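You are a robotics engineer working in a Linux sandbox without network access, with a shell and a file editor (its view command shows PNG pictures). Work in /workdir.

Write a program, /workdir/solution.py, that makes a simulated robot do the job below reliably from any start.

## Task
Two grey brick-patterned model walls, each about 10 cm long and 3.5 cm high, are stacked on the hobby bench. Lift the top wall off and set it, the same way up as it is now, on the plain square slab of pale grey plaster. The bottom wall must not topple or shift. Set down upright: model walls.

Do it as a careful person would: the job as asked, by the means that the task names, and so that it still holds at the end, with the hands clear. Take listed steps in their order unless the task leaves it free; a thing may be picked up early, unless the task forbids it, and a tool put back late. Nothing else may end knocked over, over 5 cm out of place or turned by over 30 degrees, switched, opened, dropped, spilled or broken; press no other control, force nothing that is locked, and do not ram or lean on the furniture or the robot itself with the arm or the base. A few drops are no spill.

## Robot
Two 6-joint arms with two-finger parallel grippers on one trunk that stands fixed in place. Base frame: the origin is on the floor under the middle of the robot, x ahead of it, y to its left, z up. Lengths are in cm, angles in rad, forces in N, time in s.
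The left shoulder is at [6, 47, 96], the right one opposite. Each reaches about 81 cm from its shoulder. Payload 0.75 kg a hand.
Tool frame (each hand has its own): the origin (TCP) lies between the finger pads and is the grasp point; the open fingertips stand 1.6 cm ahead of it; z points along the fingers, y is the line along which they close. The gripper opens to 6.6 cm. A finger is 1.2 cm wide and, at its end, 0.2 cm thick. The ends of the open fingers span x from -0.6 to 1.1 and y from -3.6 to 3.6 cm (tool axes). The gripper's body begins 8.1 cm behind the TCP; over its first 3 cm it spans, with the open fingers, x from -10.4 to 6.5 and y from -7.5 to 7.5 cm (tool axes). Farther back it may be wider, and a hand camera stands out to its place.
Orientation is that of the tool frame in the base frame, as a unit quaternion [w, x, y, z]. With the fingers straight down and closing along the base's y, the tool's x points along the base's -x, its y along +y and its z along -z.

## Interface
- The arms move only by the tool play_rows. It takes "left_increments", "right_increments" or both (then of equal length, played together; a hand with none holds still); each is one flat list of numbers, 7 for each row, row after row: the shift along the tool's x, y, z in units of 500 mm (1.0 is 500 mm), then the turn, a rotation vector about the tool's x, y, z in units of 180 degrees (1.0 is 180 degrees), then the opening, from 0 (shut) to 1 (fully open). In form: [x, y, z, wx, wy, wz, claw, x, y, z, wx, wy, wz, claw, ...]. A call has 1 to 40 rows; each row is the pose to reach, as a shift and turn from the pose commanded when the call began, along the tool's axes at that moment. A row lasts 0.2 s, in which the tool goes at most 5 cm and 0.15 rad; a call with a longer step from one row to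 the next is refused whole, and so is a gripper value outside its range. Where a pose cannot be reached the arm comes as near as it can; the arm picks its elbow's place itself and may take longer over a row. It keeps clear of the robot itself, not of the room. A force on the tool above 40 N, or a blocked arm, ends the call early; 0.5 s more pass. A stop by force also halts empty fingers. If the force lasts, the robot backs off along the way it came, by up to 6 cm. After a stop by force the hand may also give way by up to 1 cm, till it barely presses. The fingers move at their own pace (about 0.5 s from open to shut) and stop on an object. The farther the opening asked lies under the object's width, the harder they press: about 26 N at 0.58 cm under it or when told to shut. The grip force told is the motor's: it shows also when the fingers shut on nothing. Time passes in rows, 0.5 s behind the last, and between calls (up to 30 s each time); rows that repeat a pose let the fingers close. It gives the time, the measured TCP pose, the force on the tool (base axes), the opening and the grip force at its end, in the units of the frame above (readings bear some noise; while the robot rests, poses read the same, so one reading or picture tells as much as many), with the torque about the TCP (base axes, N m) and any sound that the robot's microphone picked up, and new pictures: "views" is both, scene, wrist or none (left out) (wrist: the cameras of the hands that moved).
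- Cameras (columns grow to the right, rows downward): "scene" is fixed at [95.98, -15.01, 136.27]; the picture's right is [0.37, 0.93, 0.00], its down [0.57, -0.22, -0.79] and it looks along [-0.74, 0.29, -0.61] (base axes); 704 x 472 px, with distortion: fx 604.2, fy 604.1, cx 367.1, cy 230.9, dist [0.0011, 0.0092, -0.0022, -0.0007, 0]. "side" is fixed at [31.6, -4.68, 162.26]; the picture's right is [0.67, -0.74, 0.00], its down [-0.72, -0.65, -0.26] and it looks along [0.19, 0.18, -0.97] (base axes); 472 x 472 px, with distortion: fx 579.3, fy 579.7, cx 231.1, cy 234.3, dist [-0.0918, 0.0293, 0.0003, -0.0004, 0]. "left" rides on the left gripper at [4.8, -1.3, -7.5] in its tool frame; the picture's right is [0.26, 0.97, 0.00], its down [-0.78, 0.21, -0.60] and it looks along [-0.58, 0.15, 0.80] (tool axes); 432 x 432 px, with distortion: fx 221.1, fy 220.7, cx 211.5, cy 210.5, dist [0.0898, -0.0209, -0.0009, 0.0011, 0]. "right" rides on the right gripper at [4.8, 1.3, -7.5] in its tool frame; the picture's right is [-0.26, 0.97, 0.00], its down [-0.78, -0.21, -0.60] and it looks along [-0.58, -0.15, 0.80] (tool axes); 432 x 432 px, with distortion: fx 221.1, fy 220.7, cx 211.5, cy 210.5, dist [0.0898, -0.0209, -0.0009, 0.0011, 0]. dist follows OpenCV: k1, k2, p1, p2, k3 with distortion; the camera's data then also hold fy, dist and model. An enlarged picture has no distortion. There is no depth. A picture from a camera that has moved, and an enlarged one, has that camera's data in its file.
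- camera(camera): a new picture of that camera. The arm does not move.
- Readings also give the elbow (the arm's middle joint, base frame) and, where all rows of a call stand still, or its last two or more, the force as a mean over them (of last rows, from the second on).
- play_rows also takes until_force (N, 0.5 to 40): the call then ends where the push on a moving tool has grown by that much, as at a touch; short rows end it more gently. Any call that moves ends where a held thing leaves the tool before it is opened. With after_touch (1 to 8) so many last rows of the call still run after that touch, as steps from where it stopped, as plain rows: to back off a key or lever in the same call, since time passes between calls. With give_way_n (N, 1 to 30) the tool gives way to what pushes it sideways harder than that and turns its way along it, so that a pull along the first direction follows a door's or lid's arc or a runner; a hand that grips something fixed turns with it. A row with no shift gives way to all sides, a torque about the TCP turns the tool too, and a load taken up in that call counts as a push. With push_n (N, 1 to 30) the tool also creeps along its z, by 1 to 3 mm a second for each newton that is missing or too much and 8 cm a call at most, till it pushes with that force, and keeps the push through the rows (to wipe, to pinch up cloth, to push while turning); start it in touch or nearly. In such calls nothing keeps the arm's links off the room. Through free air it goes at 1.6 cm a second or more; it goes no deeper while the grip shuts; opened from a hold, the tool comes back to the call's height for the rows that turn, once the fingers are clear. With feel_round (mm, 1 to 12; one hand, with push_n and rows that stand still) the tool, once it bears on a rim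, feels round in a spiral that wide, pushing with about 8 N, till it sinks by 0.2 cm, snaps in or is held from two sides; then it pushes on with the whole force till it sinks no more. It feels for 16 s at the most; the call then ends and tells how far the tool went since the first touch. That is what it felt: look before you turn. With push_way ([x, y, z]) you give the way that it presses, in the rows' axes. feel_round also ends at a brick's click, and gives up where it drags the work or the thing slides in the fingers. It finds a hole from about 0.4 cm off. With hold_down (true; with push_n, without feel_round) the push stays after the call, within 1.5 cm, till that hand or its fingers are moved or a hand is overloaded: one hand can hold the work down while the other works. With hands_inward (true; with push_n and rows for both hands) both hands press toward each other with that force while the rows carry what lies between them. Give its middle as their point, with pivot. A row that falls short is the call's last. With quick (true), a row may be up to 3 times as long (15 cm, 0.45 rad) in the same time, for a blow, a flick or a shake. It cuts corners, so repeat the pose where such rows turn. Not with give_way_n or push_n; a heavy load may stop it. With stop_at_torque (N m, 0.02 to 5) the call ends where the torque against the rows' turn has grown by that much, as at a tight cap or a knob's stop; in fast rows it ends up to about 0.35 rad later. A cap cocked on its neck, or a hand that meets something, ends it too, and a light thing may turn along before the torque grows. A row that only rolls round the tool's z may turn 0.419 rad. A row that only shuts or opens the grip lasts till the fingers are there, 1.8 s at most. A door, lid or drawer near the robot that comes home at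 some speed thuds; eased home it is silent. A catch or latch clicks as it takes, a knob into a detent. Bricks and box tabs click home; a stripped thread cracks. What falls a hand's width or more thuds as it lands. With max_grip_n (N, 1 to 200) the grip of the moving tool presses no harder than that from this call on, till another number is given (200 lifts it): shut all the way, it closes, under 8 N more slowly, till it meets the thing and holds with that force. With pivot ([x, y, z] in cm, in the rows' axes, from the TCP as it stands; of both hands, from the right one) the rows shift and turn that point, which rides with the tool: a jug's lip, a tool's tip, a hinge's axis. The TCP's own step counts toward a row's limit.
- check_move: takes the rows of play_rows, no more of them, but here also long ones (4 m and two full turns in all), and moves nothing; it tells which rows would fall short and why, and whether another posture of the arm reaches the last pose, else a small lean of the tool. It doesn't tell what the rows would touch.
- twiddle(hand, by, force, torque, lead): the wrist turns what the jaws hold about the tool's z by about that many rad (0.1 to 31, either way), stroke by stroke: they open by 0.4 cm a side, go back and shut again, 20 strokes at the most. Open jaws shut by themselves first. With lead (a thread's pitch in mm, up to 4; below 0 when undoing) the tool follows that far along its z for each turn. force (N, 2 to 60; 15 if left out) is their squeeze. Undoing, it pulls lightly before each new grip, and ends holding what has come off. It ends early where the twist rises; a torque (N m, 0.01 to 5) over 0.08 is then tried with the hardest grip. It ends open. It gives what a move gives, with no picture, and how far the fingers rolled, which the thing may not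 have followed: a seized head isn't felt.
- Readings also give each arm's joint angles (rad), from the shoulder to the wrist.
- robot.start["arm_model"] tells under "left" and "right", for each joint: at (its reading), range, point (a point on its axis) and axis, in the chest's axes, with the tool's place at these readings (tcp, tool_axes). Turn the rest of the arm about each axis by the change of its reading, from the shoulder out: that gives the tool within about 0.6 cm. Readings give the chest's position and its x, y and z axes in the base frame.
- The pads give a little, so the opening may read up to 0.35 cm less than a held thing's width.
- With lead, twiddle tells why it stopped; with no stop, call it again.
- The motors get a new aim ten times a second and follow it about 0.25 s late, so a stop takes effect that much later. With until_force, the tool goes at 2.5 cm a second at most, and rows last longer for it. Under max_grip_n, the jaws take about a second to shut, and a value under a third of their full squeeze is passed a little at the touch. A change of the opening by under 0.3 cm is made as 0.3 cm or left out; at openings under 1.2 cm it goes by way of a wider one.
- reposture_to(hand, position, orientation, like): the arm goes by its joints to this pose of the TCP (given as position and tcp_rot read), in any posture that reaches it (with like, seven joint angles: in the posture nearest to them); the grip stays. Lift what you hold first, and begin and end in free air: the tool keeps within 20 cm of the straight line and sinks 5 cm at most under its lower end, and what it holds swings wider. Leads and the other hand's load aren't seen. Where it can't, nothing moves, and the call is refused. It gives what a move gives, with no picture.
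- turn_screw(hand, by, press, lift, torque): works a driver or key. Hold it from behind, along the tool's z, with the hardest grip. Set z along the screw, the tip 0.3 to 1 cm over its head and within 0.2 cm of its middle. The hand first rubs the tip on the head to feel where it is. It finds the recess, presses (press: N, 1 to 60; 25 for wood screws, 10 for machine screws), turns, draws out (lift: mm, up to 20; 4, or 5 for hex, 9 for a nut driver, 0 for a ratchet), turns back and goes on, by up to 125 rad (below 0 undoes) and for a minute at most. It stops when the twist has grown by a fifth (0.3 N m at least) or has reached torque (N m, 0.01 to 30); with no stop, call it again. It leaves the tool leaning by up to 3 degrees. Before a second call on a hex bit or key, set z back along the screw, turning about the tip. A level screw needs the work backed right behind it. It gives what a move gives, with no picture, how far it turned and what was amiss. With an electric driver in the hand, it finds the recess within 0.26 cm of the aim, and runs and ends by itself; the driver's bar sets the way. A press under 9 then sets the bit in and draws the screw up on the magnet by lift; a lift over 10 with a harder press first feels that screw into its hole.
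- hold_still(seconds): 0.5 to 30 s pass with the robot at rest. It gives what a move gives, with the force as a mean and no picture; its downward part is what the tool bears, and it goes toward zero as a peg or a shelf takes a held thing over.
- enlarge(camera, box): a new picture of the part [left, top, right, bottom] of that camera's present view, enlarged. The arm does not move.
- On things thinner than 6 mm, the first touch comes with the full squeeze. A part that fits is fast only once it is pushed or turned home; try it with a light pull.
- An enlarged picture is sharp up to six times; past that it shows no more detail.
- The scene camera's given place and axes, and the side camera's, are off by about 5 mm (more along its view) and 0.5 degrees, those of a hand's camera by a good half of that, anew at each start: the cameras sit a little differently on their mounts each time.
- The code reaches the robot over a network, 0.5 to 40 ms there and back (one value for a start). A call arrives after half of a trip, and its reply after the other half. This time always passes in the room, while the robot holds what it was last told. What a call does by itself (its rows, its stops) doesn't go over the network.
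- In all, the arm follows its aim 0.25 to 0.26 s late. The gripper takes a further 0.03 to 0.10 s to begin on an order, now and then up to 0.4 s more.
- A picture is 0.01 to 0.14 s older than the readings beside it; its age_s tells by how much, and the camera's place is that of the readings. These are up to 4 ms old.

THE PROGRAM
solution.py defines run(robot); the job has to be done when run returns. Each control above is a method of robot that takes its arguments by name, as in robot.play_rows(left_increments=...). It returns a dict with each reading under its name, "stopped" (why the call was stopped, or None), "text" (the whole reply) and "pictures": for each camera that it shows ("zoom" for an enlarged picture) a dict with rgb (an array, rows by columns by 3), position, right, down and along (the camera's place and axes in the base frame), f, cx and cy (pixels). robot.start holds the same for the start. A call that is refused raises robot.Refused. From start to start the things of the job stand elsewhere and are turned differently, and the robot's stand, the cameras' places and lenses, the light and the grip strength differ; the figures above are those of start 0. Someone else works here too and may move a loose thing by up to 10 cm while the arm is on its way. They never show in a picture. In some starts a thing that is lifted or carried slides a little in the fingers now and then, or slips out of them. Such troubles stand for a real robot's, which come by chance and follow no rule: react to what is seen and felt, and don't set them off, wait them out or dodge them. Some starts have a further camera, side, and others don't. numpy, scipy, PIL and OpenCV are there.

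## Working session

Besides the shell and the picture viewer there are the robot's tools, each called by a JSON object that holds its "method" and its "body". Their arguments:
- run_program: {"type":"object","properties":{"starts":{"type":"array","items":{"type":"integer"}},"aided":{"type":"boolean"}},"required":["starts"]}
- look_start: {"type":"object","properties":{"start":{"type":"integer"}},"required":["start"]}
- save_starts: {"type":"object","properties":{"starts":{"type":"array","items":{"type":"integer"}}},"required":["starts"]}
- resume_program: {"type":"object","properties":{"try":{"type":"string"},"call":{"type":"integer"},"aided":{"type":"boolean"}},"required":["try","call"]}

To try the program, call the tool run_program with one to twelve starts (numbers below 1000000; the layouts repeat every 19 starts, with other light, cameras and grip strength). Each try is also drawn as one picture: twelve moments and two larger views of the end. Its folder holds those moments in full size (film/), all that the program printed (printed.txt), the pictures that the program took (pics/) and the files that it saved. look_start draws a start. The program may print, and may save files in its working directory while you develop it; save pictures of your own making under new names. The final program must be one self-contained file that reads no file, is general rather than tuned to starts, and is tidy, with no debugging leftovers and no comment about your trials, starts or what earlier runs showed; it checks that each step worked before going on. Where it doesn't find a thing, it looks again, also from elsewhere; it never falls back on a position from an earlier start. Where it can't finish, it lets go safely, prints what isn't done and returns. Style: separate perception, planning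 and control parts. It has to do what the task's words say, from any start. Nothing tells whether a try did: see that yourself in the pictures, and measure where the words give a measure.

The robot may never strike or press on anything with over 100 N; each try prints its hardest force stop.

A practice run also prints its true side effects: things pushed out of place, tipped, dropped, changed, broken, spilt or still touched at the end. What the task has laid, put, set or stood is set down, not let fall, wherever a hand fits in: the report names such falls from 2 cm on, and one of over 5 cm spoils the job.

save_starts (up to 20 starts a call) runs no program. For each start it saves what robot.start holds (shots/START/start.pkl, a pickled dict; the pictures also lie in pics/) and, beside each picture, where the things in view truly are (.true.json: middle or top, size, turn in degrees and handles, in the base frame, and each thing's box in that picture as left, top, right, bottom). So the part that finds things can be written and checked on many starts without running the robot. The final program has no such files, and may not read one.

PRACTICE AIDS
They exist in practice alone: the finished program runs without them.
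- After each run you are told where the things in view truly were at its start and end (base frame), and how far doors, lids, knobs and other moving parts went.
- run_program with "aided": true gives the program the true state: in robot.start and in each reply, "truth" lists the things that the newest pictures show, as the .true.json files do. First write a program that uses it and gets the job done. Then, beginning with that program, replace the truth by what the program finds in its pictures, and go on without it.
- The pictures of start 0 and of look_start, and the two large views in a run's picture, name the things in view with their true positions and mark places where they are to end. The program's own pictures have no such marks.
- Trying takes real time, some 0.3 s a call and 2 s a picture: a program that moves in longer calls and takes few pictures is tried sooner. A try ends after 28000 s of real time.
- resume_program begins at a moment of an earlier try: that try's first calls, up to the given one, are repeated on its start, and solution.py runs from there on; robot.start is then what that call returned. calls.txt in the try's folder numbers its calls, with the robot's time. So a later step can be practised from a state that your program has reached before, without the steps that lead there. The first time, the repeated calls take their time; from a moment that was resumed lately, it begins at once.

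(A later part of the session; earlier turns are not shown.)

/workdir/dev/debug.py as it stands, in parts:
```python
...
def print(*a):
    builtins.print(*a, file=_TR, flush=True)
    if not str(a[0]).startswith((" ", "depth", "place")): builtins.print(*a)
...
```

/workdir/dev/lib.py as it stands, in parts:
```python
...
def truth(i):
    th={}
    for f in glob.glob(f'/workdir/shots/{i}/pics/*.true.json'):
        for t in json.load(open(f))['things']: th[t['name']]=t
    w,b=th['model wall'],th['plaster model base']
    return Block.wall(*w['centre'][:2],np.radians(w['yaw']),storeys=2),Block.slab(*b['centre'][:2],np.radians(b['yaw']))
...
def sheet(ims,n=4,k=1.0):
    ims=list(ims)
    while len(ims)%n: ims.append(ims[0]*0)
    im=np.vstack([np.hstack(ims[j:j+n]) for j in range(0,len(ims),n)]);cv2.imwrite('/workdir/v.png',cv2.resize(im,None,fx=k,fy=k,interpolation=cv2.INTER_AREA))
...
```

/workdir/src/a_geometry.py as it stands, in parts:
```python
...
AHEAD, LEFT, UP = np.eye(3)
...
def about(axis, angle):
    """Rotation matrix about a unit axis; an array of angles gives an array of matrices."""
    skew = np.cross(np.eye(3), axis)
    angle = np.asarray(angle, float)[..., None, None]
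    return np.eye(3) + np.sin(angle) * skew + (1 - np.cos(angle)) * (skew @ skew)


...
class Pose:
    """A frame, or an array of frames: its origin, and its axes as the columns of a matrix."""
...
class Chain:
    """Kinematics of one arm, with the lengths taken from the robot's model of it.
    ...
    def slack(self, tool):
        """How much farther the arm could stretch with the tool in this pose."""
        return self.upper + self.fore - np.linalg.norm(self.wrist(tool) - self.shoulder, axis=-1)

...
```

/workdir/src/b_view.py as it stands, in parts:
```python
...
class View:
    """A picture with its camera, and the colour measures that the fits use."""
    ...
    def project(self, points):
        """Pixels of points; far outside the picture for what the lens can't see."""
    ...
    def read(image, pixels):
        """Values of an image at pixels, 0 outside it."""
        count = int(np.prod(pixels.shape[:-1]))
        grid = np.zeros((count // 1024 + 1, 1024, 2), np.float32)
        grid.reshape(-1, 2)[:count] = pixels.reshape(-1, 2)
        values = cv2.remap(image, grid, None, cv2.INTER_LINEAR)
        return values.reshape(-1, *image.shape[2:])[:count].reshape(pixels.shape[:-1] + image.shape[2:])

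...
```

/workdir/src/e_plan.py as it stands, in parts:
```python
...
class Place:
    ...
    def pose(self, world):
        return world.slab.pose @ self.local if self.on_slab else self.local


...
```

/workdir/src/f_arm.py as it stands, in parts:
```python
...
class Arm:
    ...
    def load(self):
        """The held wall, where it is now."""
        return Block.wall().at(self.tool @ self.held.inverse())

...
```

View /workdir/v.png

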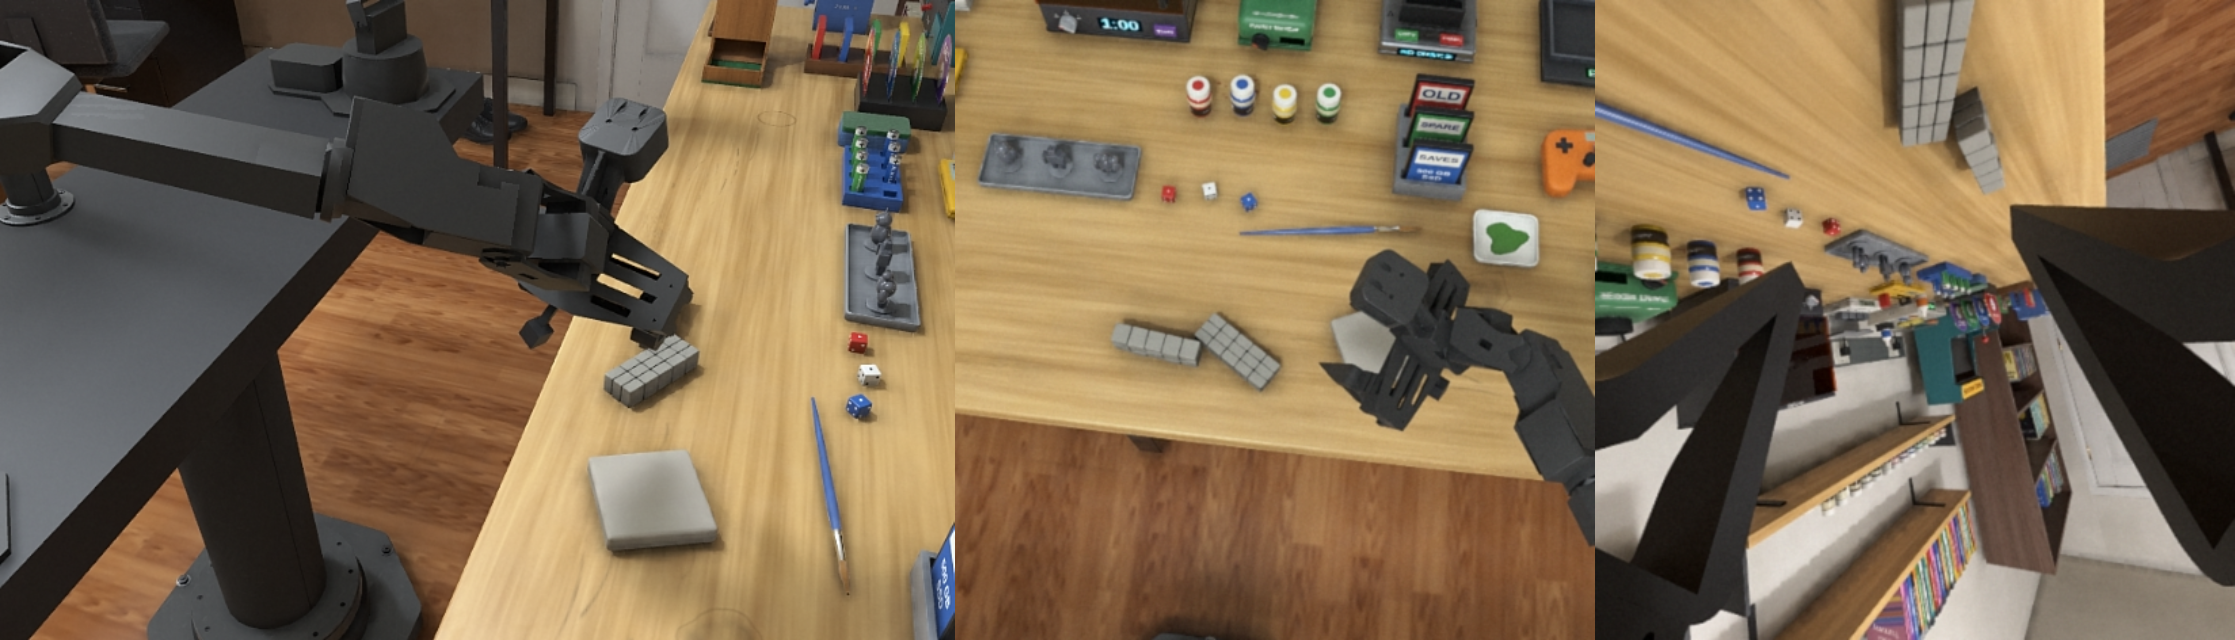

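```bash
cd /workdir && python3 - <<'E'
import json
t=json.load(open(f'shots/0/pics/000_side.true.json'));print([x for x in t['things'] if 'wall' in x['name']], t.keys())
E
python3 - <<'E'
exec(open('/workdir/dev/lib.py').read())
ims=[]
for i in (0,5,11,12):
  S=pickle.load(open(f'/workdir/shots/{i}/start.pkl','rb'));st,_=truth(i)
  for cam in ('scene','side','left'):
    v=View(S['pictures'][cam]);cx,cy=v.project(st.pose.origin).astype(int)
    im=S['pictures'][cam]['rgb'][...,::-1]
    if not (0<cx<im.shape[1] and 0<cy<im.shape[0]): ims.append(np.zeros((400,400,3),np.uint8));continue
    im=cv2.copyMakeBorder(np.ascontiguousarray(im),60,60,60,60,0)[cy+10:cy+110,cx+10:cx+110]
    ims.append(cv2.resize(im,(400,400),interpolation=cv2.INTER_CUBIC))
sheet(ims,6,0.8)
E
```

```text
[{'name': 'model wall', 'centre': [54.7, 15.0, 85.4], 'size': [10.0, 2.2, 3.6], 'yaw': -90.0, 'tilt': 0, 'foot_top_z': [83.6, 87.2], 'box': [206, 137, 269, 200]}, {'name': 'model wall', 'centre': [54.7, 15.0, 81.8], 'size': [10.0, 2.2, 3.6], 'yaw': -90.0, 'tilt': 0, 'foot_top_z': [80.0, 83.6], 'box': [207, 157, 268, 208]}] dict_keys(['time_s', 'things'])
```

View /workdir/v.png

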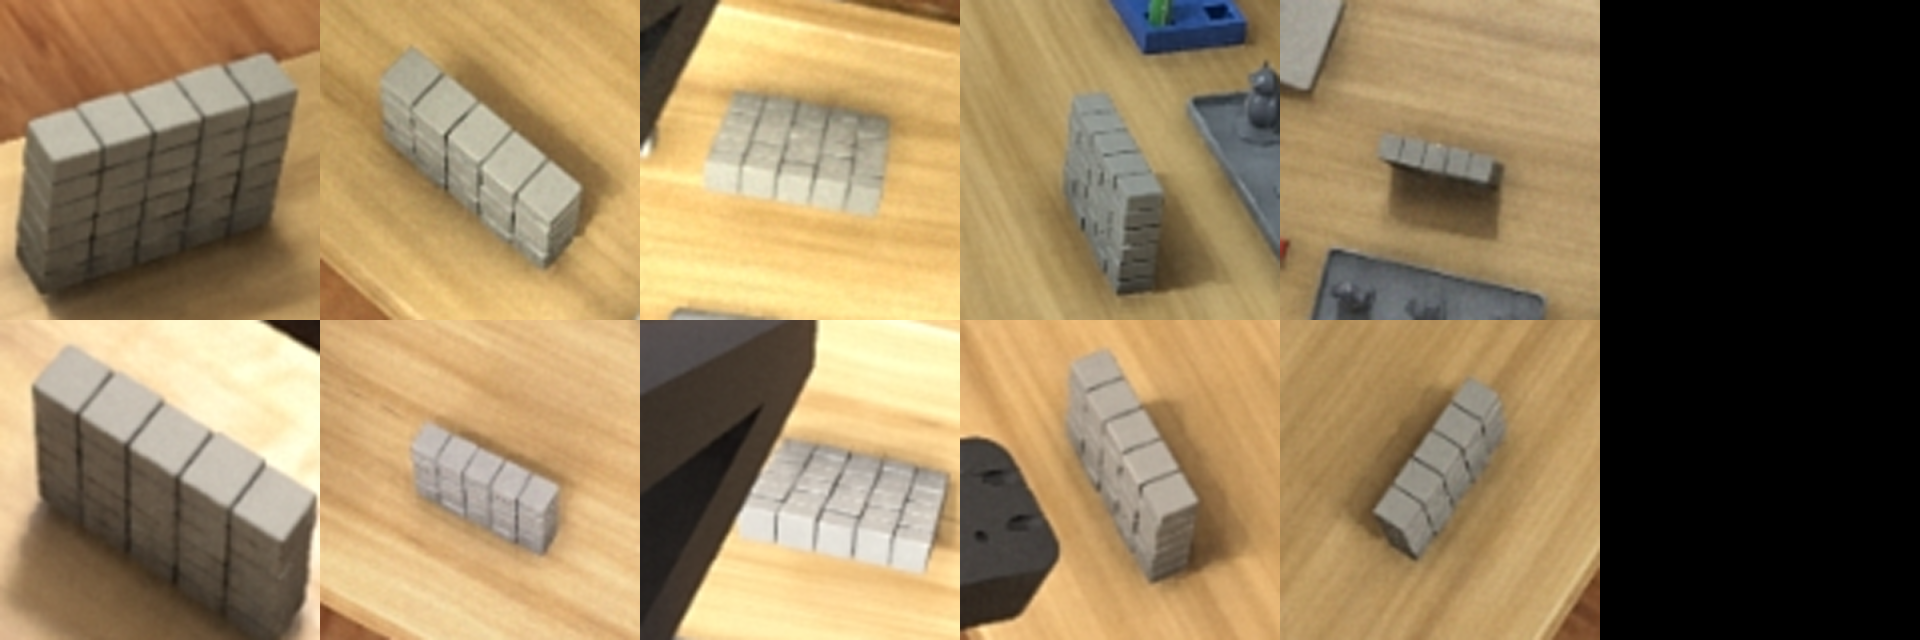

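```bash
cd /workdir && cp solution.py dev/solution_013.py && cat > solution.py <<'E'
import numpy as np, cv2
def run(robot):
    t=robot.start["truth"]; t=t["things"] if isinstance(t,dict) else t
    c=np.array([x["centre"] for x in t if "wall" in x["name"]]).mean(0)
    ims=[]
    for cam in ("scene","side","left"):
        p=robot.start["pictures"][cam]
        d=c-p["position"]; z=d@p["along"]; u=p["cx"]+p["f"]*(d@p["right"])/z; v=p["cy"]+p["f"]*(d@p["down"])/z
        r=8*p["f"]/z
        try: q=robot.enlarge(camera=cam,box=[int(u-r),int(v-r),int(u+r),int(v+r)])["pictures"]["zoom"]
        except robot.Refused as e: print(e); continue
        print(cam,q["rgb"].shape,{k:v for k,v in q.items() if k!="rgb"})
        ims.append(cv2.resize(q["rgb"][...,::-1],(640,640)))
    cv2.imwrite("faces.png",np.hstack(ims))
E
```

```text
(no output)
```

{"method": "run_program", "body": {"starts": [0], "aided": true}}

```text
start 0: the program ran to its end; ended at 0 s after 3 calls; force stops 0; side effects: none; picture: runs/014_start0/film.png
truly, at the start (base frame, cm): model wall middle [54.7, 15.0, 85.4], turned -90.0 degrees; plaster model base middle [54.9, 0.8, 80.9], turned -88.0 degrees; model wall middle [54.7, 15.0, 81.8], turned -90.0 degrees
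truly, at the end (base frame, cm): model wall middle [54.7, 15.0, 85.4], turned -90.0 degrees; plaster model base middle [54.9, 0.8, 80.9], turned -88.0 degrees; model wall middle [54.7, 15.0, 81.8], turned -90.0 degrees
scene (474, 704, 3) {'position': array([ 95.98, -15.01, 136.27]), 'right': array([0.3677, 0.9299, 0.    ]), 'down': array([ 0.5675, -0.2244, -0.7922]), 'along': array([-0.7367,  0.2913, -0.6103]), 'f': 2112.1, 'cx': -24.1, 'cy': -105.3, 'age_s': 0.067}
side (472, 472, 3) {'position': array([ 31.6 ,  -4.68, 162.26]), 'right': array([ 0.6708, -0.7417,  0.    ]), 'down': array([-0.7159, -0.6475, -0.2612]), 'along': array([ 0.1937,  0.1752, -0.9653]), 'f': 2451.1, 'cx': 210.8, 'cy': 494.1, 'age_s': 0.097}
left (432, 432, 3) {'position': array([ 25.3 ,  17.18, 116.95]), 'right': array([-0.2535,  0.9673,  0.0091]), 'down': array([0.7801, 0.1989, 0.5932]), 'along': array([ 0.572 ,  0.1575, -0.805 ]), 'f': 1167.2, 'cx': 479.4, 'cy': 145.0, 'age_s': 0.028}
```

View /workdir/runs/014_start0/faces.png

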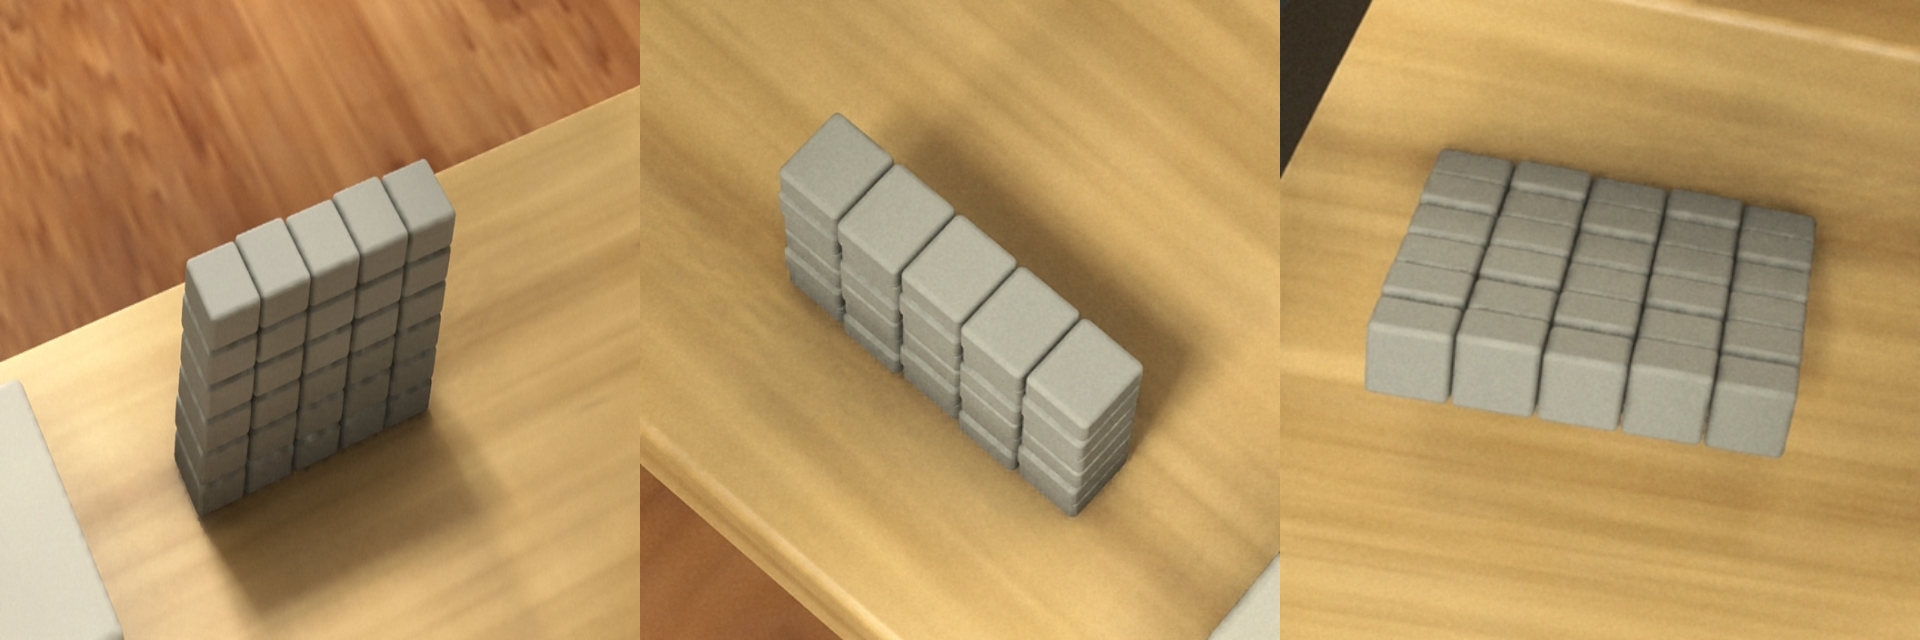

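```bash
cd /workdir
cp -r src dev/src_013; python3 - <<'E'
exec(open('/workdir/dev/lib.py').read())
S=pickle.load(open('/workdir/shots/0/start.pkl','rb'))
for side in ('left','right'):
    c=Chain(S,side);print(side,c.upper,c.fore,c.hand,c.shoulder,c.sign,c.crook);print(c.limits)
# reach map for straight-down tool at bench
c=Chain(S,'right')
for y in range(10,-45,-5):
    print(y,[round(float(c.slack(Pose(np.array([x,y,82.3]),about(LEFT,np.pi)))),1) for x in range(50,72,3)])
E
cat dev/test_plan.py
```

```text
left 30.581244251992104 30.004139714379413 19.981213676851564 [ 5.99 47.   96.  ] -1.0 0.1958531197441523
[[-3.05  3.05]
 [-1.82  1.22]
 [ 0.03  3.11]
 [-3.05  3.05]
 [-1.83  2.2 ]
 [-3.05  3.05]]
right 30.583884645348768 30.00327482125909 19.971965351462032 [  5.99 -47.    96.  ] 1.0 0.19602824674929825
[[-3.05  3.05]
 [-1.82  1.22]
 [ 0.03  3.11]
 [-3.05  3.05]
 [-1.83  2.2 ]
 [-3.05  3.05]]
10 [-11.7, -13.6, -15.5, -17.5, -19.6, -21.7, -23.9, -26.1]
5 [-7.8, -9.8, -11.8, -13.9, -16.1, -18.3, -20.6, -22.9]
0 [-4.1, -6.2, -8.3, -10.5, -12.8, -15.1, -17.5, -19.9]
-5 [-0.6, -2.8, -5.0, -7.3, -9.7, -12.1, -14.6, -17.1]
-10 [2.7, 0.4, -1.9, -4.4, -6.8, -9.3, -11.9, -14.5]
-15 [5.8, 3.4, 0.9, -1.6, -4.2, -6.8, -9.5, -12.1]
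-20 [8.6, 6.0, 3.4, 0.8, -1.9, -4.6, -7.3, -10.1]
-25 [11.0, 8.3, 5.6, 2.9, 0.1, -2.7, -5.5, -8.3]
-30 [13.0, 10.2, 7.4, 4.6, 1.7, -1.1, -4.0, -6.9]
-35 [14.5, 11.7, 8.8, 5.9, 3.0, 0.0, -2.9, -5.8]
-40 [15.6, 12.6, 9.7, 6.8, 3.8, 0.8, -2.1, -5.1]
exec(open('/workdir/dev/lib.py').read())
from types import SimpleNamespace as NS
np.set_printoptions(suppress=True,precision=1,linewidth=170)
for i in range(19):
    s=pickle.load(open(f'shots/{i}/start.pkl','rb'));v=View(s['pictures']['scene']);T=truth(i)
    B=[search(v,m) for m in(Block.wall(storeys=2),Block.slab())]
    v.camera=v.camera.shifted(T[0].pose.origin-B[0][1].pose.origin);d=Pose(T[0].pose.origin-B[0][1].pose.origin,np.eye(3))
    m=ClearBench([v],[b.moved(d) for _,b in B])
    x,y=T[0].pose.origin[:2];h=T[0].pose.heading
    w=NS(wall=Block.wall(x,y,h,83.6),base=Block.wall(x,y,h),slab=T[1],bench=m)
    arms=[NS(side=k,chain=Chain(s,k),as_read=lambda t:t) for k in('left','right')]
    t0=time.time();out=f'{i} wall {x},{y} slab {T[1].pose.origin[:2]}'
    for leg in range(2):
        g=choose_grasp(arms,w)
        if g is None: out+=' NONE';break
        o=arms[g.arm is arms[0]];H=hold(g.tilt,g.offset);P=Destinations(g.arm,o,w).best(H,g.squared(w.wall.pose).heading);c,p=P.cost,P.pose(w)
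        out+=f' | {g.arm.side} tilt {np.degrees(g.tilt):.0f} off {g.offset} skew {np.degrees(g.skew):.0f} slack {g.arm.chain.slack(g.tool(w.wall.pose)):.1f} -> {p.origin} hd {np.degrees(p.heading):.0f} slack {g.arm.chain.slack(p@H):.1f} c {c:.1f}'
        w.wall=w.wall.at(p)
        if p.origin[2]>83:break
    print(out,'%.1fs'%(time.time()-t0))
```

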